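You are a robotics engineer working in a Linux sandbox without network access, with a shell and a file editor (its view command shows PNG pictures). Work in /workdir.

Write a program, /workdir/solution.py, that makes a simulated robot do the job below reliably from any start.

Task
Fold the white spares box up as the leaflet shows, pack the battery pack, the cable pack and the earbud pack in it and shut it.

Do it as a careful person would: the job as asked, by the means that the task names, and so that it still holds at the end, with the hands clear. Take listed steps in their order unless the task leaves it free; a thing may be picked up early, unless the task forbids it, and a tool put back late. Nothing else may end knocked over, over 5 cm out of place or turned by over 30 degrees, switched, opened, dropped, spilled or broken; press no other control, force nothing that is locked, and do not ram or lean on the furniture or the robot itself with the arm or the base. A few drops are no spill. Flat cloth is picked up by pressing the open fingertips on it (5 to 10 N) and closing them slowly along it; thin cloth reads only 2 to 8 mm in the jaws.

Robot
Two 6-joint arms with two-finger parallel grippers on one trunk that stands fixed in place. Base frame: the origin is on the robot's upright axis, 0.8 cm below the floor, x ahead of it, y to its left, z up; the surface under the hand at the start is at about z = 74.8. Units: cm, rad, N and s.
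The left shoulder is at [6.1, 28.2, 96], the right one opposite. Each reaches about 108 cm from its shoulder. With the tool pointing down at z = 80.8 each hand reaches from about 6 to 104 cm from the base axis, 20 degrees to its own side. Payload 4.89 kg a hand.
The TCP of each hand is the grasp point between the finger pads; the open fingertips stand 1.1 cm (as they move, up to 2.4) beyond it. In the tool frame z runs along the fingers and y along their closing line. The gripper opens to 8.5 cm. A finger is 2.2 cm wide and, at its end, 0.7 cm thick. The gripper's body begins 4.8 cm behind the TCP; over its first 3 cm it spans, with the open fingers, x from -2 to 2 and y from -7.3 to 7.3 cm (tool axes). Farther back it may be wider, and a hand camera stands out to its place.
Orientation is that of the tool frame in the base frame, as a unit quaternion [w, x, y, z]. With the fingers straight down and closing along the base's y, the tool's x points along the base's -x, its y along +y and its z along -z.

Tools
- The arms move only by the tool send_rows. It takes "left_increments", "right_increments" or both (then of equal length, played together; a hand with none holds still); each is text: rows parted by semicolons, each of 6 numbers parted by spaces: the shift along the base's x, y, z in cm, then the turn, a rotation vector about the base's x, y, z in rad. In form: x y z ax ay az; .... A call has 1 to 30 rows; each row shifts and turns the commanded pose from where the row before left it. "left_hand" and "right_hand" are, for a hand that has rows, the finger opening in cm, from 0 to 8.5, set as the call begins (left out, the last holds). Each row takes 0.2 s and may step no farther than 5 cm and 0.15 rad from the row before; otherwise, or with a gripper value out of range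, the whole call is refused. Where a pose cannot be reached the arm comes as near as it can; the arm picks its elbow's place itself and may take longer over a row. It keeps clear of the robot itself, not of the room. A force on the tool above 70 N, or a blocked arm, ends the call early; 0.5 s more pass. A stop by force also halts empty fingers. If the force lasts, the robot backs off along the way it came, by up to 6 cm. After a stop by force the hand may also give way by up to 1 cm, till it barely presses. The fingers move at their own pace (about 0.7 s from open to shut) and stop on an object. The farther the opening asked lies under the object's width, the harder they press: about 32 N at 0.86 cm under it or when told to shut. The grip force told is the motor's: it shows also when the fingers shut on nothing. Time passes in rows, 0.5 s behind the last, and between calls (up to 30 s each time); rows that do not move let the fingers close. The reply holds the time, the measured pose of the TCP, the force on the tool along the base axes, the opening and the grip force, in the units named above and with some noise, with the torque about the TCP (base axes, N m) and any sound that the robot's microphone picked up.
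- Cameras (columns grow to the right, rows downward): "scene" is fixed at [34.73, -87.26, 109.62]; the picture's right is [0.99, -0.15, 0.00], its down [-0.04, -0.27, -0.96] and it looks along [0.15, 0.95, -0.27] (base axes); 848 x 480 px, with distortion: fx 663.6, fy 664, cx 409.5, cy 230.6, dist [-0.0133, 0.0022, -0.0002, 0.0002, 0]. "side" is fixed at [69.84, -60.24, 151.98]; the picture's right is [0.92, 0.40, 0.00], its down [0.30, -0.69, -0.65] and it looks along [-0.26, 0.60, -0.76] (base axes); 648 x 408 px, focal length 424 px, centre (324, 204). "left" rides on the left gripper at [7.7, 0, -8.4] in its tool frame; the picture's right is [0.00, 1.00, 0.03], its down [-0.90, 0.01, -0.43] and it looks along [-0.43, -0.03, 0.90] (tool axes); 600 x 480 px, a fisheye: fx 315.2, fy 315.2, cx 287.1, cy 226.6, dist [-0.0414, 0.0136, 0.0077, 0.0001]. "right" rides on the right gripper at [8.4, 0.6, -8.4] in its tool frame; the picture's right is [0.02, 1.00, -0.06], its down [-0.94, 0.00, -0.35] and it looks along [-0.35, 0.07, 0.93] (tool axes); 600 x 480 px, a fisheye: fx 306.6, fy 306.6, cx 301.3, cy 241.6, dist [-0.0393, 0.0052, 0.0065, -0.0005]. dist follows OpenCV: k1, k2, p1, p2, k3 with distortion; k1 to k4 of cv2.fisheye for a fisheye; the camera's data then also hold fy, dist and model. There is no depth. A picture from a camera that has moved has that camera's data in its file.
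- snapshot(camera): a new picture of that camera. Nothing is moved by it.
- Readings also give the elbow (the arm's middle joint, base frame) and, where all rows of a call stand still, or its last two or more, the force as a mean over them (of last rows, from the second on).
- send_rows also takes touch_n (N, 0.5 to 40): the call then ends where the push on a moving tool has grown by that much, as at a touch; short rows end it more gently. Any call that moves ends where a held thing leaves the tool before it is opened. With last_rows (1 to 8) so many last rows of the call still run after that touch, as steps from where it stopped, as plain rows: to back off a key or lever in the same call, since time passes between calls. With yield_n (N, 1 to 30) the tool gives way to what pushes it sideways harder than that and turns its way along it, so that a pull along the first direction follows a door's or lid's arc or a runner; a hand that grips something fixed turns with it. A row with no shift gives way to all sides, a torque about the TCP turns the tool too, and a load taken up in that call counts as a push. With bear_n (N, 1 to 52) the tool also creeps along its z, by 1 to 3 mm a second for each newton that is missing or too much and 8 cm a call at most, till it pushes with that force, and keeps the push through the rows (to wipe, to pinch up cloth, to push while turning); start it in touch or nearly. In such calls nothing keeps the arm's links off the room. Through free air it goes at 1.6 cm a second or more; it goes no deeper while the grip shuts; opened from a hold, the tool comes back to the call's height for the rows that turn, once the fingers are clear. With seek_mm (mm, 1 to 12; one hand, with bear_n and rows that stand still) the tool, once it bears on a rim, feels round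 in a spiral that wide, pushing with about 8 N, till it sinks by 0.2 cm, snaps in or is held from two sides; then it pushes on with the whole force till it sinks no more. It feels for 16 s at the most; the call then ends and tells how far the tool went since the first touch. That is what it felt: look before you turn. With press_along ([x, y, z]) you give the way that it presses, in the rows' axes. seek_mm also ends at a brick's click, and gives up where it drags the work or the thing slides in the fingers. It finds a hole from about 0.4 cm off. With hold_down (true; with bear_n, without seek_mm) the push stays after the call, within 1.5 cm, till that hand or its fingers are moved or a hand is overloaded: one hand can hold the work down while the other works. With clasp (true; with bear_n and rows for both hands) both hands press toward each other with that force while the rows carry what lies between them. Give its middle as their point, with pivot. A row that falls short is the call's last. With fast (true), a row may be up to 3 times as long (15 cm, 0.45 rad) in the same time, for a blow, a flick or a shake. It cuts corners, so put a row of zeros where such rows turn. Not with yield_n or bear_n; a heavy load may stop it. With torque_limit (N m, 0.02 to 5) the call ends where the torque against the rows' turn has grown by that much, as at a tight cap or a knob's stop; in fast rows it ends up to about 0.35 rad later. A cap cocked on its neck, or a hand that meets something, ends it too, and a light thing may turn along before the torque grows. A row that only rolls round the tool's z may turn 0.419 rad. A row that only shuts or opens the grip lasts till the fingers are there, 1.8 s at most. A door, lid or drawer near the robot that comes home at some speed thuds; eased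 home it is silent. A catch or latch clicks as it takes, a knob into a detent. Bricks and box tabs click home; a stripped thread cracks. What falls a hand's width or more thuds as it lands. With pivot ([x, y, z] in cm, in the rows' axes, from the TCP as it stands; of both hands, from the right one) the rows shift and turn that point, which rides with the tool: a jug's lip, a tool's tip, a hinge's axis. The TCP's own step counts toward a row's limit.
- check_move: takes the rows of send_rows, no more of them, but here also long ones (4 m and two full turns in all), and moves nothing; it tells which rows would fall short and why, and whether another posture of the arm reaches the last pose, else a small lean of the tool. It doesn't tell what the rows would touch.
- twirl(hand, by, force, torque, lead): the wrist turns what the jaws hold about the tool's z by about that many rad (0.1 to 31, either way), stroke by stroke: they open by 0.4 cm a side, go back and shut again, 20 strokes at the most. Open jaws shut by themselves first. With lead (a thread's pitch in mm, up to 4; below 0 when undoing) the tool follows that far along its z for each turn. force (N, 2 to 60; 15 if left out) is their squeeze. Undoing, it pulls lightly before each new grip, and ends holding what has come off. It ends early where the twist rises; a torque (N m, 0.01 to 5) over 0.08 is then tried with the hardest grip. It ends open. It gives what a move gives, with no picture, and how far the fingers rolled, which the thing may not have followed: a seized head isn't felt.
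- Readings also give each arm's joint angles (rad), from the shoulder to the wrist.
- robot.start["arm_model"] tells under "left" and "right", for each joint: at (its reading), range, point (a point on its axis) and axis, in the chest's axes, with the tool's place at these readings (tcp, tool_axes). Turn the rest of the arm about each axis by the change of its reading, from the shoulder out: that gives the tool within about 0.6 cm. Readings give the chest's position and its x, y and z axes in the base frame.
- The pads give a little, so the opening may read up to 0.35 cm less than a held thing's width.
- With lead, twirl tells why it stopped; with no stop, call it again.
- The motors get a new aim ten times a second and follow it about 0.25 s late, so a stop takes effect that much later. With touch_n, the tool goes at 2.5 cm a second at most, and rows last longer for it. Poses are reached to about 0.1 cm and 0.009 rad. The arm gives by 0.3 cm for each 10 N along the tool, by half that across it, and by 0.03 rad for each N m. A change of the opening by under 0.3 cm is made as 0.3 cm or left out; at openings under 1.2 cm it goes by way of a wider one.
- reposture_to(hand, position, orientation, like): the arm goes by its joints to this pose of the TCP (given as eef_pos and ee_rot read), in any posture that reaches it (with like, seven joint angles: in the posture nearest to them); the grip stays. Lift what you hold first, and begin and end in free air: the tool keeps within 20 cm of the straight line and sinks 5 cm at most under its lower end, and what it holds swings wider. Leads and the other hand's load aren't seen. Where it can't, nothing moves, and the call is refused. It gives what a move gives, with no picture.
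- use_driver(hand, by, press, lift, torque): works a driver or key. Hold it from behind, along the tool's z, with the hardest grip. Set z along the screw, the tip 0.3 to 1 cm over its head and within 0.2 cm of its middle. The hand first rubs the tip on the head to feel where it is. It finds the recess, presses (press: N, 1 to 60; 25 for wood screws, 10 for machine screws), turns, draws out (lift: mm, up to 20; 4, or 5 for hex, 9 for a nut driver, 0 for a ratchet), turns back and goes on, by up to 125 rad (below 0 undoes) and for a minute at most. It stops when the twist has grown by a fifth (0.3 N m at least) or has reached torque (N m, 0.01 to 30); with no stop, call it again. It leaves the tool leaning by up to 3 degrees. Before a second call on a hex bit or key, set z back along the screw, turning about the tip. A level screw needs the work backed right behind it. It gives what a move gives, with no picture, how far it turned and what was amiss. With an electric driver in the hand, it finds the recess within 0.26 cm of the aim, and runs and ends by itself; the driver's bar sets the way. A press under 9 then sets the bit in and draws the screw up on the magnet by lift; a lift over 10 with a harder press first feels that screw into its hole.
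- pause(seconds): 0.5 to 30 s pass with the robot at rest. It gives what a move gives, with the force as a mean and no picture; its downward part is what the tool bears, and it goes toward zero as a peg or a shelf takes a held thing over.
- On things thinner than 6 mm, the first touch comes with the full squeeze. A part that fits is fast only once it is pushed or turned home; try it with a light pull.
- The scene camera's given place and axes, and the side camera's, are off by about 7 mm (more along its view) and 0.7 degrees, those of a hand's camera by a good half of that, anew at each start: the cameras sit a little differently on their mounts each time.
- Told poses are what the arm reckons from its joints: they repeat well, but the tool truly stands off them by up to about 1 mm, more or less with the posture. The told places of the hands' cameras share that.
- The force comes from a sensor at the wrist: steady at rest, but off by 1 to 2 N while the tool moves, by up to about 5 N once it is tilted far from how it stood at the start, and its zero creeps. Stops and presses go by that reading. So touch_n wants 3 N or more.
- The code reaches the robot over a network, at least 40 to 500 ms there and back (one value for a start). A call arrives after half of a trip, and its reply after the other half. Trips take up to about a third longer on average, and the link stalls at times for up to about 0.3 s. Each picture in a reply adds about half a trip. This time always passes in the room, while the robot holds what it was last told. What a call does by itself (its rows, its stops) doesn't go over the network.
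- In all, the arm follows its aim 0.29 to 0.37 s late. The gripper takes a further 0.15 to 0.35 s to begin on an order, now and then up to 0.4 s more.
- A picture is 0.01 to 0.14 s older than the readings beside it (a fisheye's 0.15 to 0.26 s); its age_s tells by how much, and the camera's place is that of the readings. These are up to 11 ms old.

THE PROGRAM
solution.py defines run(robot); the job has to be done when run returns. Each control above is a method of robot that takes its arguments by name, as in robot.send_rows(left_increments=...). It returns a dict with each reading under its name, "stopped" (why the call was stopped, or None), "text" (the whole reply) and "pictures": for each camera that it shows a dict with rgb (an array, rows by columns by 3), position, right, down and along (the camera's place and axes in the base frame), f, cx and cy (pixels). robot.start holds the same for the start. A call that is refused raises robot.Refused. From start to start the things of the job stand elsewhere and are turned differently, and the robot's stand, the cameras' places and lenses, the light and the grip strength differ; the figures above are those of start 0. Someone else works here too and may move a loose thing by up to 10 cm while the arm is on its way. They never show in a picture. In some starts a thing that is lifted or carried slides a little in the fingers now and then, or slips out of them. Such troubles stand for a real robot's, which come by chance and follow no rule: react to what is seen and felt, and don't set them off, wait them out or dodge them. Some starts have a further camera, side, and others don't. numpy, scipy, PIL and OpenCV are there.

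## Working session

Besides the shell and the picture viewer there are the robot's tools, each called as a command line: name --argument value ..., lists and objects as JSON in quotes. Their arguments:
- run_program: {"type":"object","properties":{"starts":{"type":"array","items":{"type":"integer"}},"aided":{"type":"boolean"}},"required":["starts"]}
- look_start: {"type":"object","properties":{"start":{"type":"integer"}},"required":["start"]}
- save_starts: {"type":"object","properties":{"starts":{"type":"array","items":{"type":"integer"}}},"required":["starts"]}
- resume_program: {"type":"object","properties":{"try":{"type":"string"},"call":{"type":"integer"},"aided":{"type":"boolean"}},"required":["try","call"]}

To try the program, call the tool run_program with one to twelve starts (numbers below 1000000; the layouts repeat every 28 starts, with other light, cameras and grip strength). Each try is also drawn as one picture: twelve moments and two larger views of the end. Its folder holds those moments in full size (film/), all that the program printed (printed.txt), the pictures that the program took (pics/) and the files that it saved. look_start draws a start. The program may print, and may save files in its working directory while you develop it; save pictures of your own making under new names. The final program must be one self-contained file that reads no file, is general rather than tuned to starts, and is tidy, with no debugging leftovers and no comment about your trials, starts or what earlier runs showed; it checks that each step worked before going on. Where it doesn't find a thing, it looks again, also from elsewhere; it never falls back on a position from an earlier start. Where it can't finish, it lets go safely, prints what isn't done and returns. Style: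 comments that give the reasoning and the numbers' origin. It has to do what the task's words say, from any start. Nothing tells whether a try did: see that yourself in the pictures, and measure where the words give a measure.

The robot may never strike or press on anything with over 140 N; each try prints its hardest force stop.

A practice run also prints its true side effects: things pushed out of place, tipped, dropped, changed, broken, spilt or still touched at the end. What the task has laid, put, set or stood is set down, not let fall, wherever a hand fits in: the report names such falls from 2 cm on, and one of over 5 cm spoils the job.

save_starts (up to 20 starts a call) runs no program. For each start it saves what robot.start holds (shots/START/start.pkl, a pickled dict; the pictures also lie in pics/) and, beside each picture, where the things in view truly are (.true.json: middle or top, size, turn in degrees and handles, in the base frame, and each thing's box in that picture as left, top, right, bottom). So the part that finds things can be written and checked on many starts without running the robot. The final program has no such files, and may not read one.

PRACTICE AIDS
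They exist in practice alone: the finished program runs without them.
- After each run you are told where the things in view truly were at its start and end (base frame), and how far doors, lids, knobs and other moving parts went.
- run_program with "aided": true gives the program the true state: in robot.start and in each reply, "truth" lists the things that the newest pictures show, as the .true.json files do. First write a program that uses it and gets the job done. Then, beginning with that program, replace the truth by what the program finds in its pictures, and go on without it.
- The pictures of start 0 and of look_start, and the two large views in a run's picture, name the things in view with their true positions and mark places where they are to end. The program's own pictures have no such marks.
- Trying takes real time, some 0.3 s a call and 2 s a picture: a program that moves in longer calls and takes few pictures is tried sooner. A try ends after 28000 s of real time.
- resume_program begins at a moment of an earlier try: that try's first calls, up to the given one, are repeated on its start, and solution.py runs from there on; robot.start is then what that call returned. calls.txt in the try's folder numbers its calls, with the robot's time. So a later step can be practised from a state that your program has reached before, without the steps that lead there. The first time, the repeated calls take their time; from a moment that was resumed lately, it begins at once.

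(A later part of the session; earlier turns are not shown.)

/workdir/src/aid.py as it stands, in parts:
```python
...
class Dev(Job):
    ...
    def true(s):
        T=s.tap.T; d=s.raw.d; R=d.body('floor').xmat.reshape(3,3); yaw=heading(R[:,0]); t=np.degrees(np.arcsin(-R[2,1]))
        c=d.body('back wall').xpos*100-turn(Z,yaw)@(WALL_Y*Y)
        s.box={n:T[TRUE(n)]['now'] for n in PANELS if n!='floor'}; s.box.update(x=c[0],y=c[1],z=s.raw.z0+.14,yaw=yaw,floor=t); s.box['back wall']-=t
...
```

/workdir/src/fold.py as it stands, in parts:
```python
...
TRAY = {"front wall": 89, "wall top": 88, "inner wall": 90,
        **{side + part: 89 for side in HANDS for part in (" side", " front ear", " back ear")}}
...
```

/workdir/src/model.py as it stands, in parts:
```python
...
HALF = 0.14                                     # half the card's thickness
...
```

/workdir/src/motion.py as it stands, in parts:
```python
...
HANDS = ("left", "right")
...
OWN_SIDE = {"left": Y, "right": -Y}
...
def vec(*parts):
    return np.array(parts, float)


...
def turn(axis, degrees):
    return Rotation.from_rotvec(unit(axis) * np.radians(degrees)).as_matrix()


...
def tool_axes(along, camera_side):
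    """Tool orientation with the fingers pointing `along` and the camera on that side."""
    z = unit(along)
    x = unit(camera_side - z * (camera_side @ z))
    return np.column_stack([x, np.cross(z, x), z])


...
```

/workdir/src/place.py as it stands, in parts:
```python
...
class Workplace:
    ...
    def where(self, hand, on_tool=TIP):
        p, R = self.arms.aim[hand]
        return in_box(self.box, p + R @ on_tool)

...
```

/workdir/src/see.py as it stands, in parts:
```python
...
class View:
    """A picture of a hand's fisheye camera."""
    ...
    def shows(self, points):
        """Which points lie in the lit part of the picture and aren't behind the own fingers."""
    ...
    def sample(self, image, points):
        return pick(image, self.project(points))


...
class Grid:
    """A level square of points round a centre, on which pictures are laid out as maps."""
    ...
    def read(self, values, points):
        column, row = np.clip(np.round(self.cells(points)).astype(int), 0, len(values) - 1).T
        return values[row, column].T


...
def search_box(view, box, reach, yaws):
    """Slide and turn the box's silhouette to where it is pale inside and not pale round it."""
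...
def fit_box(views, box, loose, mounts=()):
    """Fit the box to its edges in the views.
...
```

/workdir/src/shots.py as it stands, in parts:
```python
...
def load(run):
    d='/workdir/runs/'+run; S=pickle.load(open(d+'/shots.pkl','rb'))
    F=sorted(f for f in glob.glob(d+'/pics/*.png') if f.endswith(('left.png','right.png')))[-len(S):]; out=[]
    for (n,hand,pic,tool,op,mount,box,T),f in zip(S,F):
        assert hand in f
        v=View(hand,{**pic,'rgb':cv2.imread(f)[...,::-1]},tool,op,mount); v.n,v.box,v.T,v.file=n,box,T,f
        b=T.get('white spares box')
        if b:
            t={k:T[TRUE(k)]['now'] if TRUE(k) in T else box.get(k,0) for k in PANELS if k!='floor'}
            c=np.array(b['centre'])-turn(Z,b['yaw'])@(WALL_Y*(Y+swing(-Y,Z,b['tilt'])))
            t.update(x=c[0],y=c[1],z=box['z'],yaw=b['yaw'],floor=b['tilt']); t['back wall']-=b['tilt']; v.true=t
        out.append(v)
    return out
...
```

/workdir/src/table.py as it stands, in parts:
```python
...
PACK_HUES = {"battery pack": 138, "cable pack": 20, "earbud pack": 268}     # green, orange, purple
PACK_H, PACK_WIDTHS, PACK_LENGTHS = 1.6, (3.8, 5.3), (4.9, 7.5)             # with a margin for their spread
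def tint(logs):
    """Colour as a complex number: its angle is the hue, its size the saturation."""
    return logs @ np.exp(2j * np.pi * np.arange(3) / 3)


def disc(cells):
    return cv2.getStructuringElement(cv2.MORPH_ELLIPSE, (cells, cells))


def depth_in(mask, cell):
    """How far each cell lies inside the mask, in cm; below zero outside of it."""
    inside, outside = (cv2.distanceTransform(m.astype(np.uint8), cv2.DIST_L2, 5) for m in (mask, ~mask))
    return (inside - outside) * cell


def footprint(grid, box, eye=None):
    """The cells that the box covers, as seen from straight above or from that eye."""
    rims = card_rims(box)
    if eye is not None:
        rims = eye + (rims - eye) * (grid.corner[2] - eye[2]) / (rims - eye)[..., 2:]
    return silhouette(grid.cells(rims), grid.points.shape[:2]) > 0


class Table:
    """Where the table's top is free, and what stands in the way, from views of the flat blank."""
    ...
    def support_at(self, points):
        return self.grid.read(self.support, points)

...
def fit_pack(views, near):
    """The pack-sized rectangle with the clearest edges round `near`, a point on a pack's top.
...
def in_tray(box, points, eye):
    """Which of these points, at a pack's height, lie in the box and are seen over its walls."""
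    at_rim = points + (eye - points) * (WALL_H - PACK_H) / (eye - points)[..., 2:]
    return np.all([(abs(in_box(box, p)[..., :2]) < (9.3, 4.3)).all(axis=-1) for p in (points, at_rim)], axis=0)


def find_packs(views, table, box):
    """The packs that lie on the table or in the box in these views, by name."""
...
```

```bash
cd /workdir; cat > src/sheet2.py <<'EOF'
import sys,glob,cv2,json,numpy as np
d,a,b=sys.argv[1],int(sys.argv[2]),int(sys.argv[3]); only=sys.argv[4:] ; tiles=[]
for f in sorted(glob.glob(d+'/pics/*.png')):
    n=f.split('/')[-1][:-4]
    if a<=int(n[:3])<=b and (not only or n[:3] in only):
        c=json.load(open(f[:-3]+'json')); im=cv2.resize(cv2.imread(f),(250,200),interpolation=cv2.INTER_AREA)
        cv2.putText(im,n[:5]+' %d,%d,%d'%tuple(c['position']),(4,16),0,.5,(0,255,255),2); tiles.append(im)
while len(tiles)%6: tiles.append(tiles[0]*0)
cv2.imwrite('v/a.png',np.vstack([np.hstack(tiles[i:i+6]) for i in range(0,len(tiles),6)]))
EOF
for s in 860 768 884; do echo $s; ls runs/054_start$s/pics/*.png | sed 's/.*\///; s/eft.png//; s/ight.png//; s/_//' | tail -48 | tr '\n' ' '; echo; done; python3 src/sheet2.py runs/054_start860 505 625
```

```text
860
361r 388l 389r 415l 416r 427l 428r 440l 457l 458r 462l 467r 470l 471r 474l 475r 478l 479r 487l 494l 510l 511r 516l 539l 540r 544l 549r 552l 553r 558r 573l 574r 578l 583r 588l 589r 594r 609l 610r 614l 621r 626l 627r 632l 648l 649r 681l 682r 
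768
072r 103l 104r 119l 120r 135l 136r 163l 164r 195l 196r 225l 226r 250l 251r 273l 274r 307l 308r 333l 334r 363l 364r 390l 391r 414l 415r 428l 429r 439l 453l 454r 462r 473l 474r 480l 485r 489l 490r 495l 500l 518l 519r 524r 540l 541r 575l 576r 
884
359r 388l 389r 413l 414r 428l 429r 443l 444r 452l 466l 467r 473l 481r 484l 485r 488l 489r 492l 493r 500l 506l 520l 521r 526l 531l 532r 535l 536r 539l 540r 543l 544r 551l 552r 556l 561r 564l 565r 573r 580r 595l 596r 604l 619l 620r 654l 655r 
```

View /workdir/v/a.png

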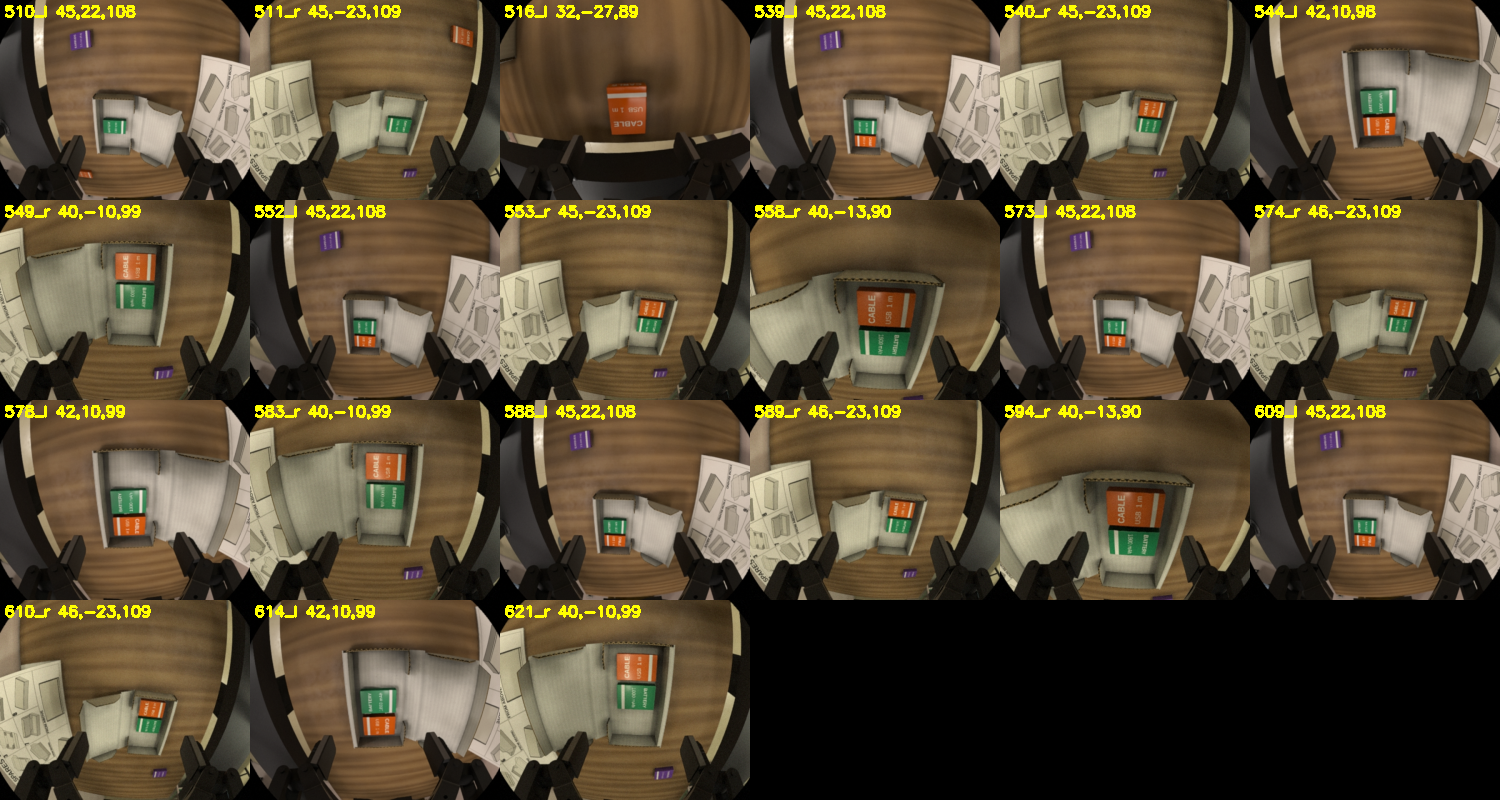

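```bash
cd /workdir && cat > cl <<'EOF'
#!/bin/sh
# cl rundir picnumber count: calls that follow that picture
k=$(ls $1/pics/*.png | grep -v /000_ | grep -n "/$2_" | cut -d: -f1)
awk -v k=$k -v c=$3 '$4=="snapshot"{n++} {if(n>=k && m++<c) printf "%s:%.1f%s ", $1,$2-t,substr($4,1,2); t=$2}' $1/calls.txt; echo
EOF
chmod +x cl; ./cl runs/054_start860 516 24; ./cl runs/054_start860 494 18; ./cl runs/054_start768 462 14; python3 src/sheet2.py runs/054_start768 453 520
```

```text
462:0.2sn 463:1.5se 464:1.2pa 465:1.0se 466:3.1se 467:1.5se 468:1.2se 469:2.0se 470:1.5se 471:5.2se 472:2.6se 473:3.3se 474:1.4se 475:2.1se 476:1.1se 477:1.8se 478:2.8se 479:0.9se 480:3.2se 481:1.2pa 482:1.0se 483:1.1pa 484:0.2sn 485:0.2sn 
441:0.2sn 442:1.9se 443:3.2se 444:1.3se 445:1.6se 446:2.0se 447:1.6se 448:3.1se 449:3.2se 450:4.2se 451:1.3se 452:1.8se 453:1.4se 454:3.3se 455:1.1pa 456:0.2sn 457:0.3sn 458:3.0se 
408:0.2sn 409:1.9se 410:3.4se 411:6.1se 412:1.2pa 413:1.2se 414:1.2pa 415:1.1se 416:1.2se 417:4.3se 418:1.2pa 419:0.2sn 420:0.4sn 421:2.8se 
```

View /workdir/v/a.png

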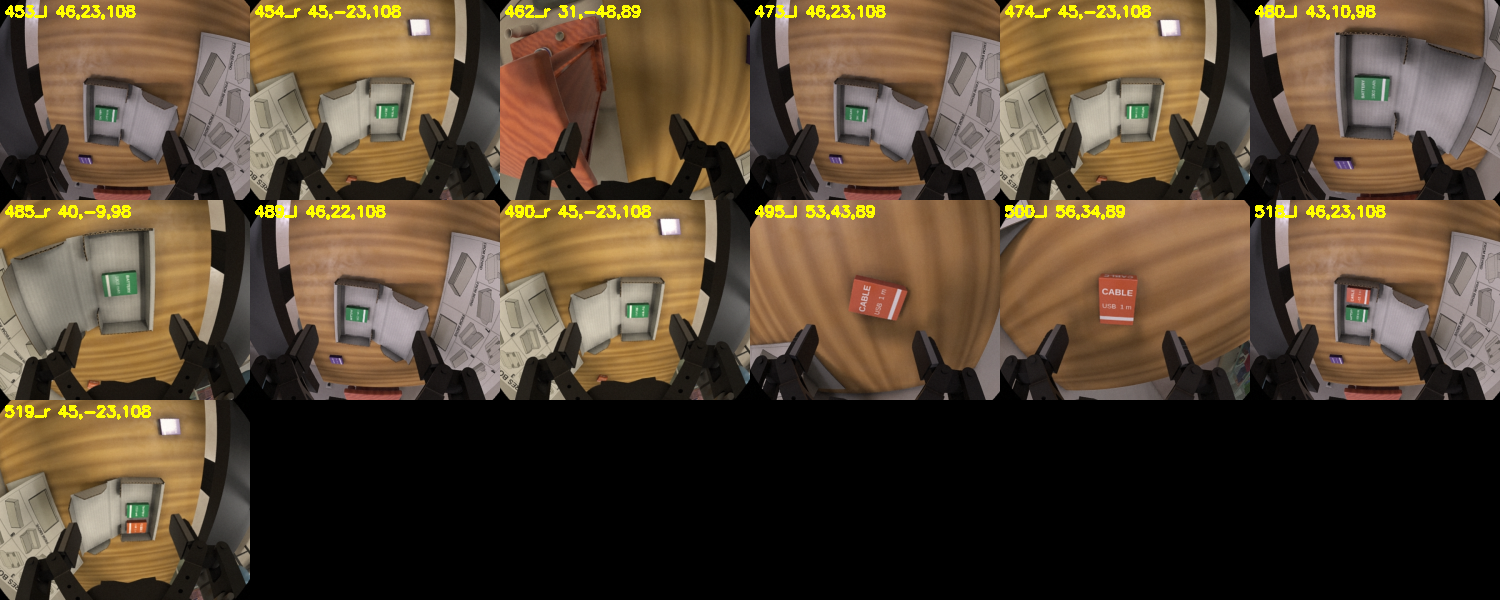

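```bash
cd /workdir && cat runs/054_start768/pics/004_left.json | head -c 600; echo; cat > src/replay.py <<'EOF'
"""offline replay of the pack finder on the pictures of unaided tries"""
import sys,glob,json,pickle,os,cv2,numpy as np
G=globals(); exec(''.join(open('/workdir/src/%s.py'%n).read() for n in 'motion model see table place fold'.split()),G)
np.set_printoptions(precision=2,suppress=True,linewidth=160)
ZS={50:73.4,51:74.7,52:74.0,53:73.4,55:74.6,280:74.9,309:73.4,341:74.4,374:74.0,407:73.3,436:73.6,468:73.8,562:73.4,591:73.5,620:73.8,650:74.3,679:74.9,708:74.9,737:73.6,768:73.3,798:73.3,838:73.8,860:73.8,884:73.6}
class Try:
    def __init__(s,n):
        s.d=d=[x for x in sorted(glob.glob('/workdir/runs/*_start%d'%n)) if not os.path.exists(x+'/log.txt')][0]; s.mounts={h:np.zeros(6) for h in HANDS}; s.rel={}
        s.files={int(os.path.basename(f)[:3]):f for f in sorted(glob.glob(d+'/pics/*.png')) if '/000_' not in f}; s.ids=list(s.files)
        V=s.V=[s.view(k) for k in s.ids[:6]]; c='/workdir/v/try%d.pkl'%n
        if os.path.exists(c):
            s.box0,m=pickle.load(open(c,'rb'))
            for h in HANDS: s.mounts[h][:]=m[h]
        else:
            loose=dict(x=3,y=3,yaw=10); b=dict(x=55,y=0,z=ZS[n],yaw=0)
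            b,_=max((fit_box(V[:4],search_box(v,b,40,range(0,360,4)),loose) for v in V[:4]),key=lambda f:f[1])
            for _ in range(2): b,q=fit_box(V,b,loose,s.mounts.values())
            s.box0=b; pickle.dump((b,s.mounts),open(c,'wb'))
        s.table=Table(V[:4],s.box0); s.n=n
    def view(s,k):
        f=s.files[k]; h='left' if 'left' in f else 'right'; c={a:(np.array(v) if type(v)==list else v) for a,v in json.load(open(f[:-3]+'json')).items()}; c['rgb']=cv2.imread(f)[...,::-1]
        C=np.array([c['right'],c['down'],c['along']]).T
        if h not in s.rel: R=tool_axes(-Z,-X); s.rel[h]=(R.T@(c['position']-vec(42,0,118.5)-20*OWN_SIDE[h]),R.T@C)
        R=C@s.rel[h][1].T
        return View(h,c,(c['position']-R@s.rel[h][0],R),8.5,s.mounts[h])
    def open_box(s):
        c='/workdir/v/open%d.pkl'%s.n
        if not os.path.exists(c):
            V=[s.view(k) for k in s.ids[-4:-2]]; b={**s.box0,**TRAY,'x':50,'y':0,'back wall':40,'left wing':99,'right wing':99,'flap':52}
            b,q=max((fit_box(V,search_box(v,b,20,range(-112,-76,4)),{'x':2,'y':2,'yaw':5,'back wall':20}) for v in V),key=lambda f:f[1]); pickle.dump(b,open(c,'wb'))
        return pickle.load(open(c,'rb'))
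def tell(P): return ' '.join('%s(%.0f,%.0f c%.2f s%.2f)'%(n[0],*p['middle'][:2],p['contrast'],abs(p['colour'])) for n,p in sorted(P.items()))
EOF
cat > src/t8.py <<'EOF'
from replay import *
for n,groups in ((768,[(428,429),(453,454),(462,),(473,474),(489,490),(495,)]),(884,[(443,444),(466,467),(484,485,488,489),(520,521),(526,),(531,532,535,536),(539,540,543,544),(551,552),(564,565),(573,)])):
    t=Try(n); b=t.open_box(); print(n,'survey',tell(find_packs(t.V,t.table,t.box0)))
    for g in groups: print(g,tell(find_packs([t.view(k) for k in g],t.table,b)))
EOF
cd src; python3 t8.py; cd ..; python3 src/sheet2.py runs/054_start884 500 580 520 521 526 531 532 535 536 564 565 573 580 506
```

```text
768 survey b(41,43 c0.79 s0.51) c(61,42 c0.53 s0.66)
(428, 429) b(41,40 c0.34 s0.48) e(33,-24 c1.51 s0.24)
(453, 454) b(42,0 c1.24 s0.56) c(61,40 c0.48 s0.61) e(33,-24 c1.42 s0.23)
(462,) c(29,-52 c0.52 s0.41)
(473, 474) b(42,0 c1.17 s0.56) e(33,-24 c1.46 s0.23)
(489, 490) b(42,0 c1.25 s0.58) c(61,41 c0.65 s0.61) e(33,-24 c1.53 s0.24)
(495,) c(61,42 c1.42 s0.69)
884 survey b(82,29 c0.73 s0.57) c(84,-27 c0.53 s0.74) e(66,24 c1.00 s0.50)
(443, 444) b(82,29 c0.87 s0.54) c(63,30 c0.53 s0.34) e(66,24 c1.16 s0.55)
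(466, 467) c(83,-38 c0.43 s0.72) e(66,24 c1.15 s0.55)
(484, 485, 488, 489) b(90,32 c0.52 s0.56) c(83,-38 c0.39 s0.75) e(66,24 c1.01 s0.53)
(520, 521) b(67,-6 c0.86 s0.72) c(83,-38 c0.43 s0.74) e(66,24 c1.16 s0.55)
(526,) e(66,24 c1.98 s0.41)
(531, 532, 535, 536) b(66,-6 c0.79 s0.61) e(66,24 c0.82 s0.48)
(539, 540, 543, 544) b(66,-6 c0.89 s0.61) e(66,24 c0.80 s0.48)
(551, 552) b(66,-6 c0.82 s0.71) c(83,-38 c0.44 s0.74) e(66,24 c1.14 s0.54)
(564, 565) b(67,-6 c0.82 s0.72) c(83,-38 c0.45 s0.74) e(66,24 c1.17 s0.54)
(573,) c(83,-38 c1.01 s0.73)cat: runs/054_start768/pics/004_left.json: No such file or directory
```

View /workdir/v/a.png

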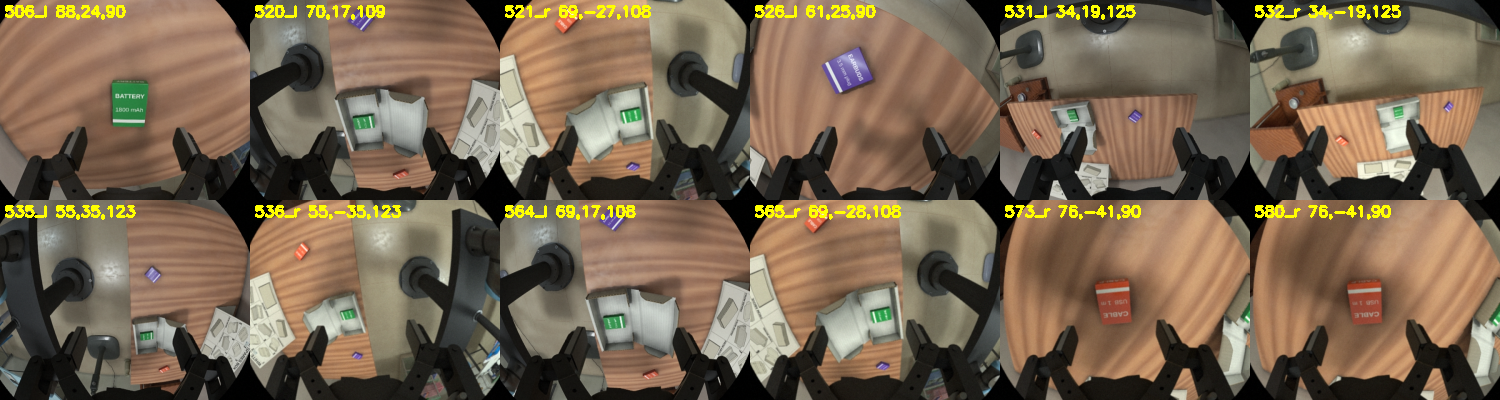

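```bash
cd /workdir && cat > src/t9.py <<'EOF'
from replay import *
import multiprocessing as mp
cv2.setNumThreads(1)
def cands(views,table,box):
    grid = Grid(table.grid.points.mean(axis=(0, 1)) + PACK_H * Z, 64, 0.5); signs, shown = [], []
    for view in views:
        logs, eye = view.sample(view.logs, grid.points), view.picture["position"]
        inside = in_tray(box, grid.points, eye)
        beside = (depth_in(footprint(grid, box, eye), grid.cell) < -0.8) & (table.support > 1)
        ground = np.where(inside, table.white[view.hand], table.wood[view.hand])
        signs.append(np.minimum(abs(tint(logs) - ground), 0.3) + 2 * np.minimum(cv2.morphologyEx(logs[..., 1], cv2.MORPH_TOPHAT, disc(5)), 0.3))
        shown.append(view.shows(grid.points) & (inside | beside))
    sign = np.ma.median(np.ma.array(signs, mask=~np.array(shown)), axis=0).filled(0)
    sign = cv2.blur(sign, (9, 9)) * (table.support > 2.5) * np.any(shown, axis=0)
    for _ in range(8):
        peak = np.unravel_index(np.argmax(sign), sign.shape); sg=sign[peak]
        if sg < 0.05: break
        own = [view for view, seen in zip(views, shown) if seen[peak]]
        sign[np.linalg.norm(grid.points - grid.points[peak], axis=2) < 4.5] = 0
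        near = grid.points[peak]
        pack = fit_pack(own, near + 2 * HALF * Z * in_tray(box, near, near + Z))
        face = Grid(pack["middle"], 1.5, 0.25).points
        colour = np.mean([tint(view.sample(view.logs, face)).mean() - table.white[view.hand] for view in own])
        name = max(PACK_HUES, key=lambda n: np.cos(np.angle(colour) - np.radians(PACK_HUES[n])))
        pts=pack['middle']+Grid(0*Z,6,.125).points@turn(Z,pack['yaw']).T
        yield {**pack,'colour':colour,'name':name,'sign':sg,'sup':table.support_at(pack['middle']),'dist':min(np.linalg.norm(v.picture['position']-pack['middle']) for v in own),
               'tray':bool(in_tray(box,near,near+Z)),'wood':np.mean([table.wood[v.hand]-table.white[v.hand] for v in own]),'patch':[v.sample(v.logs,pts).astype(np.float16) for v in sorted(own,key=lambda v:np.linalg.norm(v.picture['position']-pack['middle']))]}
def groups(t):
    b=t.open_box(); out=[(t.ids[:4],t.box0),(t.ids[:6],t.box0)]; ids=t.ids[6:]; G=[]
    while ids:
        k=2 if len(ids)>1 and ids[1]==ids[0]+1 else 1; G.append(ids[:k]); ids=ids[k:]
    late=[]
    for g in G[-2::-1]:
        if len(g)==2:
            b2,q=fit_box([t.view(k) for k in g],b,{'x':2,'y':2,'yaw':5})
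            if q<.7 and t.view(g[0]).picture['position'][2]<115: break
            if q>.7: b=b2
        late.append((g,b))
    return out+late[::-1]+[(G[-1],t.open_box())]
def job(n):
    t=Try(n); gs=groups(t); pickle.dump(gs,open('/workdir/v/groups%d.pkl'%n,'wb'))
    return [{**c,'n':n,'g':tuple(g)} for g,b in gs for c in cands([t.view(k) for k in g],t.table,b)]
if __name__=='__main__':
    with mp.Pool(2) as p: R=sum(p.map(job,ZS,1),[])
    pickle.dump(R,open('/workdir/v/cands.pkl','wb')); print(len(R))
EOF
cd src; time OMP_NUM_THREADS=1 OPENBLAS_NUM_THREADS=1 python3 t9.py
```

```text
2152
real	1m50.104s
user	3m25.375s
sys	0m1.404s
```

```bash
cd /workdir && cat > src/t10.py <<'EOF'
from replay import *
R=pickle.load(open('/workdir/v/cands.pkl','rb'))
TRUE={}
for n in ZS:
    T={k:[] for k in PACK_HUES}
    for f in glob.glob('/workdir/shots/%d/pics/*.true.json'%(n%28))+glob.glob('/workdir/shots/%d/*.true.json'%(n%28)):
        J=json.load(open(f)); J=J if type(J)==list else next(v for v in J.values() if type(v)==list)
        for t in J:
            if t['name'] in T: T[t['name']].append(np.array(t.get('centre',t.get('middle')))[:2])
    for c in R:
        if c['n']==n and c['contrast']>.75 and abs(c['colour'])>.2: T[c['name']].append(c['middle'][:2])
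    TRUE[n]=T
pickle.dump(TRUE,open('/workdir/v/true.pkl','wb'))
st=np.arange(-6,6.01,.125)
for c in R:
    c['true']=any(np.linalg.norm(c['middle'][:2]-p)<2.5 for p in TRUE[c['n']][c['name']])
    face=(abs(st)[None,:]<c['width']/2-.4)&(abs(st)[:,None]<c['length']/2-.3)
    c['print']=np.median([cv2.morphologyEx(p.astype(np.float32).min(axis=2),cv2.MORPH_TOPHAT,disc(13))[face].mean() for p in c['patch']])
    ring=~((abs(st)[None,:]<c['width']/2+1)&(abs(st)[:,None]<c['length']/2+1))&(abs(st)[None,:]<c['width']/2+2.2)&(abs(st)[:,None]<c['length']/2+2.2)
    def med(z): return np.median(z.real)+1j*np.median(z.imag)
    c['diff']=abs(np.mean([med(tint(p.astype(np.float32))[face])-med(tint(p.astype(np.float32))[ring]) for p in c['patch']]))
def line(c): return '%d %s %s(%.0f,%.0f) c%.2f s%.2f w%.2f pr%.3f df%.2f sg%.2f sup%.0f d%.0f%s'%(c['n'],c['g'][0],c['name'][0]+str(len(c['g'])),*c['middle'][:2],c['contrast'],abs(c['colour']),abs(c['wood']),c['print'],c['diff'],c['sign'],c['sup'],c['dist'],' T'*c['tray'])
if __name__=='__main__':
    S=[c for c in R if abs(c['colour'])>.2]
    for t in (True,False):
        A=[c for c in S if c['true']==t]; print(t,len(A))
        for k in ('contrast','print','diff'): print(' ',k,np.percentile([c[k] for c in A],[0,1,3,10,50,90,97,99,100]))
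    A=sorted([c for c in S if c['true']],key=lambda c:c['contrast']*c['print'])[:12]; B=sorted([c for c in S if not c['true']],key=lambda c:-c['contrast']*c['print'])[:12]
    for c in A+B: print(line(c))
    cv2.imwrite('/workdir/v/a.png',np.vstack([np.hstack([np.clip(np.exp(c['patch'][0].astype(np.float32))-8,0,255)[...,::-1] for c in L]) for L in (A,B)]))
EOF
cd src; python3 t10.py
```

```text
True 1081
  contrast [0.03 0.11 0.16 0.28 1.03 1.85 2.15 2.56 4.24]
  print [0.02 0.06 0.09 0.15 0.25 0.38 0.51 0.55 0.97]
  diff [0.01 0.14 0.23 0.34 0.77 1.04 1.18 1.4  1.69]
False 692
  contrast [0.02 0.03 0.03 0.04 0.1  0.28 0.4  0.5  0.74]
  print [0.   0.   0.01 0.01 0.03 0.09 0.17 0.26 0.36]
  diff [0.   0.   0.   0.01 0.04 0.35 0.57 0.73 1.28]
838 521 c1(38,21) c0.03 s0.41 w0.39 pr0.020 df0.01 sg0.16 sup17 d20
768 485 c1(37,-12) c0.05 s0.44 w0.61 pr0.053 df0.40 sg0.25 sup16 d24
50 461 c2(43,10) c0.13 s0.44 w0.64 pr0.021 df0.05 sg0.24 sup10 d38
50 485 c2(43,10) c0.14 s0.43 w0.64 pr0.022 df0.07 sg0.24 sup10 d38
50 409 c2(43,10) c0.13 s0.44 w0.64 pr0.024 df0.05 sg0.24 sup10 d38
768 485 c1(38,-12) c0.21 s0.43 w0.61 pr0.052 df0.35 sg0.19 sup16 d24
860 614 b1(40,0) c0.08 s0.54 w0.43 pr0.162 df0.56 sg0.19 sup20 d26 T
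768 524 c1(37,-13) c0.09 s0.45 w0.61 pr0.158 df0.33 sg0.13 sup15 d22
860 544 b1(40,0) c0.09 s0.54 w0.43 pr0.164 df0.57 sg0.25 sup20 d26 T
309 509 c2(51,2) c0.10 s0.63 w0.54 pr0.171 df0.58 sg0.25 sup10 d38 T
679 416 c2(56,20) c0.09 s0.76 w0.45 pr0.207 df0.28 sg0.20 sup19 d35
650 440 c1(65,-29) c0.11 s0.70 w0.41 pr0.175 df0.43 sg0.17 sup17 d17
374 515 c1(88,37) c0.50 s0.33 w0.60 pr0.335 df0.35 sg0.16 sup6 d25
55 447 c1(55,26) c0.61 s0.20 w0.44 pr0.270 df0.20 sg0.14 sup24 d25
562 514 c1(54,-17) c0.58 s0.22 w0.44 pr0.255 df0.27 sg0.13 sup21 d24
838 521 c1(44,19) c0.74 s0.28 w0.39 pr0.169 df0.15 sg0.15 sup18 d24
55 423 c1(50,8) c0.36 s0.24 w0.44 pr0.341 df0.08 sg0.13 sup19 d24
50 470 c1(66,19) c0.73 s0.30 w0.64 pr0.162 df0.40 sg0.17 sup19 d28
620 461 b2(46,-12) c0.41 s0.72 w0.56 pr0.241 df0.88 sg0.22 sup17 d39
50 470 c1(59,19) c0.23 s0.22 w0.64 pr0.355 df0.45 sg0.16 sup23 d23
860 558 c1(40,-10) c0.21 s0.26 w0.40 pr0.333 df0.04 sg0.14 sup21 d16
55 473 c1(59,-39) c0.32 s0.26 w0.45 pr0.218 df0.24 sg0.13 sup19 d24
708 388 c1(60,24) c0.18 s0.75 w0.36 pr0.364 df0.24 sg0.13 sup19 d24
650 434 c2(56,-52) c0.34 s0.38 w0.40 pr0.186 df0.08 sg0.39 sup7 d101[ WARN:0@3.420] global loadsave.cpp:1063 imwrite_ Unsupported depth image for selected encoder is fallbacked to CV_8U.
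```

View /workdir/v/a.png

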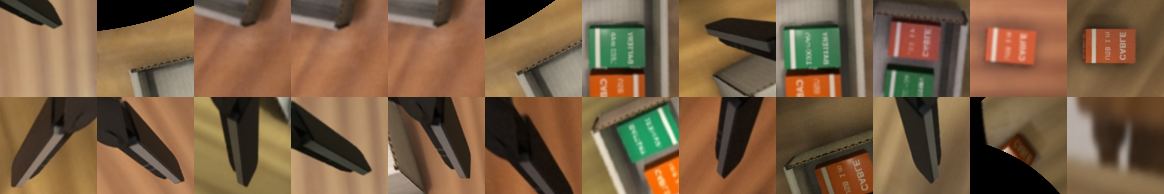

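```bash
cd /workdir/src && sed -i "s/'tray':bool/'shown':max(v.shows(pack_rim(pack)).mean() for v in own),'face':np.mean([v.shows(face).mean() for v in own]),'slid':np.linalg.norm((pack['middle']-near)[:2]),'tray':bool/" t9.py && OMP_NUM_THREADS=1 OPENBLAS_NUM_THREADS=1 python3 t9.py && sed -i "s/c\['contrast'\]>.75 and/c['contrast']>.75 and c['face']>.95 and/; s/d%.0f%s'%/d%.0f f%.1f sl%.1f%s'%/; s/c\['dist'\],' T'/c['dist'],c['face'],c['slid'],' T'/" t10.py && cat > t11.py <<'EOF'
from t10 import *
from collections import defaultdict
S=[c for c in R if abs(c['colour'])>.1 and c['face']>.8]
best=defaultdict(list)
for c in S: best[c['n'],c['g'],c['name'],c['true']].append(c)
key=lambda c:c['contrast']*c['diff']
B=[max(v,key=key) for v in best.values()]
for name in PACK_HUES:
  for t in (True,False):
    A=[c for c in B if c['true']==t and c['name']==name]
    if A: print(name[:3],t,len(A),*['%s%s'%(k[:2],np.percentile([abs(c[k]) for c in A],[0,3,10,50] if t else [50,90,97,100])) for k in ('contrast','print','diff','colour')])
A=sorted([c for c in B if c['true']],key=key)[:16]; F=sorted([c for c in B if not c['true']],key=key)[::-1][:16]
for c in A+F: print(line(c))
cv2.imwrite('/workdir/v/a.png',np.uint8(np.vstack([np.hstack([np.clip(np.exp(c['patch'][0].astype(np.float32))-8,0,255)[...,::-1] for c in L]) for L in (A,F)])))
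EOF
python3 t11.py
```

```text
2152
bat True 186 co[0.19 0.69 0.79 1.25] pr[0.05 0.15 0.21 0.28] di[0.42 0.49 0.55 0.76] co[0.21 0.39 0.45 0.6 ]
bat False 6 co[0.37 0.5  0.5  0.5 ] pr[0.16 0.2  0.23 0.24] di[0.68 0.92 0.96 0.97] co[0.54 0.64 0.7  0.72]
cab True 181 co[0.14 0.35 0.56 1.19] pr[0.05 0.12 0.18 0.28] di[0.1  0.17 0.24 0.49] co[0.25 0.57 0.65 0.86]
cab False 231 co[0.14 0.31 0.45 1.72] pr[0.03 0.1  0.22 0.33] di[0.06 0.33 0.48 0.58] co[0.39 0.63 0.83 1.01]
ear True 186 co[0.5  0.68 0.87 1.18] pr[0.08 0.1  0.16 0.22] di[0.43 0.5  0.61 0.86] co[0.18 0.25 0.34 0.48]
650 384 c2(64,-32) c0.14 s0.56 w0.41 pr0.186 df0.15 sg0.48 sup19 d38 f1.0 sl1.6
650 409 c2(64,-31) c0.16 s0.62 w0.41 pr0.206 df0.20 sg0.49 sup19 d38 f1.0 sl0.5
436 4 c4(83,-28) c0.36 s0.77 w0.61 pr0.308 df0.12 sg0.45 sup22 d58 f1.0 sl0.3
374 4 c4(87,22) c0.34 s0.78 w0.60 pr0.166 df0.21 sg0.23 sup15 d60 f1.0 sl3.0
309 412 c2(68,30) c0.26 s0.58 w0.51 pr0.114 df0.33 sg0.51 sup21 d67 f1.0 sl0.3
50 409 c2(62,-27) c0.32 s0.75 w0.69 pr0.127 df0.28 sg0.31 sup18 d34 f1.0 sl3.1
798 443 b2(37,-38) c0.19 s0.31 w0.55 pr0.161 df0.49 sg0.50 sup15 d67 f1.0 sl1.3
309 387 c2(69,30) c0.28 s0.58 w0.51 pr0.118 df0.34 sg0.52 sup21 d67 f1.0 sl0.4
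436 4 c6(83,-27) c0.66 s0.78 w0.61 pr0.258 df0.15 sg0.44 sup22 d36 f1.0 sl0.5
280 416 c2(53,-34) c1.02 s0.79 w0.72 pr0.137 df0.10 sg0.49 sup23 d36 f0.8 sl1.8
50 435 c2(62,-27) c0.38 s0.75 w0.69 pr0.142 df0.28 sg0.31 sup18 d34 f1.0 sl3.0
768 485 c1(37,-12) c0.93 s0.45 w0.61 pr0.047 df0.11 sg0.20 sup16 d24 f1.0 sl0.6
737 4 c4(76,24) c0.49 s0.80 w0.51 pr0.255 df0.22 sg0.47 sup12 d54 f1.0 sl0.8
679 4 c4(55,19) c0.64 s0.67 w0.45 pr0.255 df0.19 sg0.50 sup19 d51 f1.0 sl0.5
768 5 c6(61,42) c0.53 s0.66 w0.56 pr0.178 df0.23 sg0.45 sup14 d41 f1.0 sl0.6
838 5 c4(39,16) c0.85 s0.55 w0.41 pr0.165 df0.15 sg0.45 sup18 d52 f1.0 sl0.8
620 461 b2(46,-12) c0.41 s0.72 w0.56 pr0.241 df0.88 sg0.22 sup17 d39 f1.0 sl8.1
468 410 b2(49,36) c0.32 s0.54 w0.62 pr0.149 df0.97 sg0.39 sup26 d36 f1.0 sl0.6
860 4 b6(49,36) c0.32 s0.54 w0.42 pr0.148 df0.85 sg0.33 sup26 d37 f1.0 sl1.0
591 465 c1(34,-32) c1.12 s0.22 w0.52 pr0.059 df0.19 sg0.16 sup-3 d17 f0.9 sl6.0
562 449 c1(50,23) c0.31 s1.01 w0.44 pr0.071 df0.55 sg0.19 sup22 d42 f1.0 sl4.3
620 434 b2(46,-12) c0.32 s0.57 w0.56 pr0.118 df0.51 sg0.21 sup17 d38 f1.0 sl7.3
562 454 b2(38,13) c0.50 s0.14 w0.44 pr0.165 df0.30 sg0.47 sup11 d36 f1.0 sl1.7
280 502 c2(46,10) c0.29 s0.18 w0.72 pr0.090 df0.51 sg0.22 sup23 d36 f1.0 sl3.9
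562 439 b2(38,13) c0.50 s0.14 w0.44 pr0.164 df0.29 sg0.46 sup11 d37 f1.0 sl1.7
309 395 c1(51,31) c0.33 s0.52 w0.56 pr0.028 df0.43 sg0.17 sup3 d15 f0.9 sl8.5
309 544 c2(42,-9) c0.39 s0.26 w0.51 pr0.161 df0.35 sg0.20 sup3 d41 f1.0 sl4.7
50 522 c2(52,10) c0.29 s0.17 w0.69 pr0.053 df0.45 sg0.23 sup19 d36 f1.0 sl5.4
53 4 c4(56,-56) c0.43 s0.97 w0.41 pr0.072 df0.30 sg0.21 sup-1 d67 f0.9 sl3.7
768 540 c2(39,10) c0.37 s0.16 w0.56 pr0.067 df0.32 sg0.20 sup18 d37 f1.0 sl4.7
562 422 c1(24,31) c1.72 s0.12 w0.44 pr0.023 df0.07 sg0.13 sup-4 d16 f0.9 sl8.4
768 518 c2(39,11) c0.36 s0.15 w0.56 pr0.063 df0.32 sg0.21 sup18 d36 f1.0 sl4.5
```

View /workdir/v/a.png

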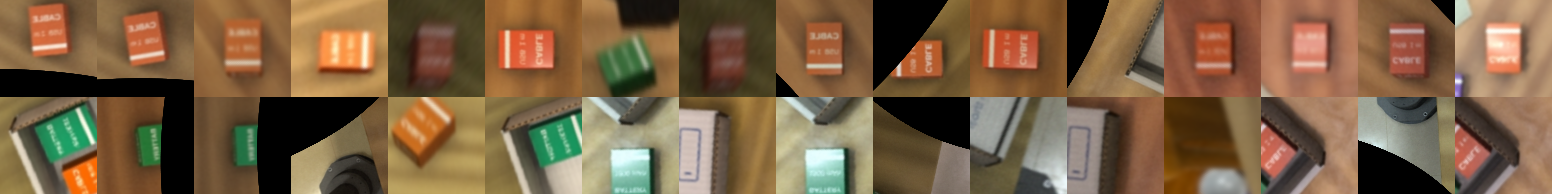

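```bash
cd /workdir/src && cat > t11.py <<'EOF'
from t10 import *
from collections import defaultdict
key=lambda c:c['sign']+.1*min(c['contrast'],1.5)
best=defaultdict(list)
for c in R:
    if abs(c['colour'])>.1: best[c['n'],c['g'],c['name'],c['true']].append(c)
T=[max(v,key=key) for k,v in best.items() if k[3]]
print('true slid',np.percentile([c['slid'] for c in T],[50,90,97,99,100]),'face',np.percentile([c['face'] for c in T],[0,1,3,10]))
T=[c for c in T if c['slid']<3]; F=[c for c in R if not c['true'] and c['slid']<3 and abs(c['colour'])>.1]
print('true',len(T),np.percentile(list(map(key,T)),[0,1,3,10,50]),'false',len(F),np.percentile(list(map(key,F)),[50,90,97,100]))
A=sorted(T,key=key)[:12]; F=sorted(F,key=key)[::-1][:12]
for c in A+F+[c for c in R if c['n']==768 and c['g']==(462,) and c['contrast']>.25]: print('%.2f'%key(c),line(c))
cv2.imwrite('/workdir/v/a.png',np.uint8(np.vstack([np.hstack([np.clip(np.exp(c['patch'][0].astype(np.float32))-8,0,255)[...,::-1] for c in L]) for L in (A,F)])))
EOF
python3 t11.py
```

```text
true slid [0.53 1.31 2.13 3.55 8.63] face [0.   0.37 0.81 1.  ]
true 561 [0.29 0.47 0.52 0.54 0.63] false 175 [0.22 0.36 0.49 0.58]
0.29 768 485 c1(37,-12) c0.93 s0.45 w0.61 pr0.047 df0.11 sg0.20 sup16 d24 f1.0 sl0.6
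0.32 562 449 b1(36,16) c0.59 s0.58 w0.44 pr0.304 df0.82 sg0.26 sup9 d36 f0.5 sl2.3
0.34 768 453 c2(61,40) c0.48 s0.61 w0.61 pr0.058 df0.22 sg0.29 sup14 d73 f0.4 sl2.7
0.39 768 489 c2(61,41) c0.65 s0.61 w0.61 pr0.048 df0.20 sg0.32 sup14 d74 f0.5 sl2.7
0.43 562 454 b2(35,15) c1.07 s0.41 w0.44 pr0.153 df0.68 sg0.32 sup8 d37 f0.9 sl2.4
0.45 562 439 b2(35,15) c1.25 s0.21 w0.44 pr0.054 df0.47 sg0.32 sup8 d37 f1.0 sl2.4
0.48 737 464 e1(60,24) c1.24 s0.57 w0.53 pr0.301 df1.02 sg0.36 sup24 d18 f0.5 sl2.3
0.49 374 4 c4(87,23) c0.49 s0.80 w0.60 pr0.231 df0.13 sg0.44 sup15 d60 f1.0 sl0.7
0.49 436 4 c4(83,-28) c0.36 s0.77 w0.61 pr0.308 df0.12 sg0.45 sup22 d58 f1.0 sl0.3
0.50 650 384 c2(64,-32) c0.14 s0.56 w0.41 pr0.186 df0.15 sg0.48 sup19 d38 f1.0 sl1.6
0.50 650 409 c2(64,-31) c0.16 s0.62 w0.41 pr0.206 df0.20 sg0.49 sup19 d38 f1.0 sl0.5
0.50 768 5 c4(61,42) c0.56 s0.68 w0.56 pr0.173 df0.23 sg0.45 sup14 d50 f1.0 sl0.6
0.58 768 462 c1(29,-52) c0.50 s0.40 w0.61 pr0.054 df0.13 sg0.53 sup8 d16 f1.0 sl0.2
0.57 50 435 c2(62,-31) c0.25 s0.68 w0.69 pr0.136 df0.08 sg0.55 sup18 d35 f1.0 sl2.2
0.57 50 409 c2(62,-31) c0.23 s0.67 w0.69 pr0.135 df0.08 sg0.54 sup18 d35 f1.0 sl2.2
0.52 562 454 b2(38,13) c0.50 s0.14 w0.44 pr0.165 df0.30 sg0.47 sup11 d36 f1.0 sl1.7
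0.51 562 439 b2(38,13) c0.50 s0.14 w0.44 pr0.164 df0.29 sg0.46 sup11 d37 f1.0 sl1.7
0.49 562 4 c6(43,-66) c0.26 s0.71 w0.44 pr0.077 df0.04 sg0.47 sup12 d70 f1.0 sl1.0
0.49 562 4 c4(43,-66) c0.26 s0.71 w0.44 pr0.077 df0.04 sg0.47 sup12 d70 f1.0 sl1.0
0.48 768 5 c6(39,-52) c0.19 s0.52 w0.56 pr0.069 df0.05 sg0.46 sup18 d61 f1.0 sl1.1
0.48 768 5 c4(39,-52) c0.19 s0.52 w0.56 pr0.069 df0.05 sg0.46 sup18 d61 f1.0 sl1.1
0.42 468 410 b2(49,36) c0.32 s0.54 w0.62 pr0.149 df0.97 sg0.39 sup26 d36 f1.0 sl0.6
0.42 650 434 c2(56,-52) c0.34 s0.38 w0.40 pr0.186 df0.08 sg0.39 sup7 d101 f1.0 sl1.6
0.39 650 428 c2(63,-58) c0.10 s0.66 w0.41 pr0.028 df0.04 sg0.38 sup9 d70 f1.0 sl2.3
0.58 768 462 c1(29,-52) c0.50 s0.40 w0.61 pr0.054 df0.13 sg0.53 sup8 d16 f1.0 sl0.2
0.25 768 462 c1(29,-52) c0.52 s0.41 w0.61 pr0.062 df0.13 sg0.19 sup8 d16 f1.0 sl5.2
```

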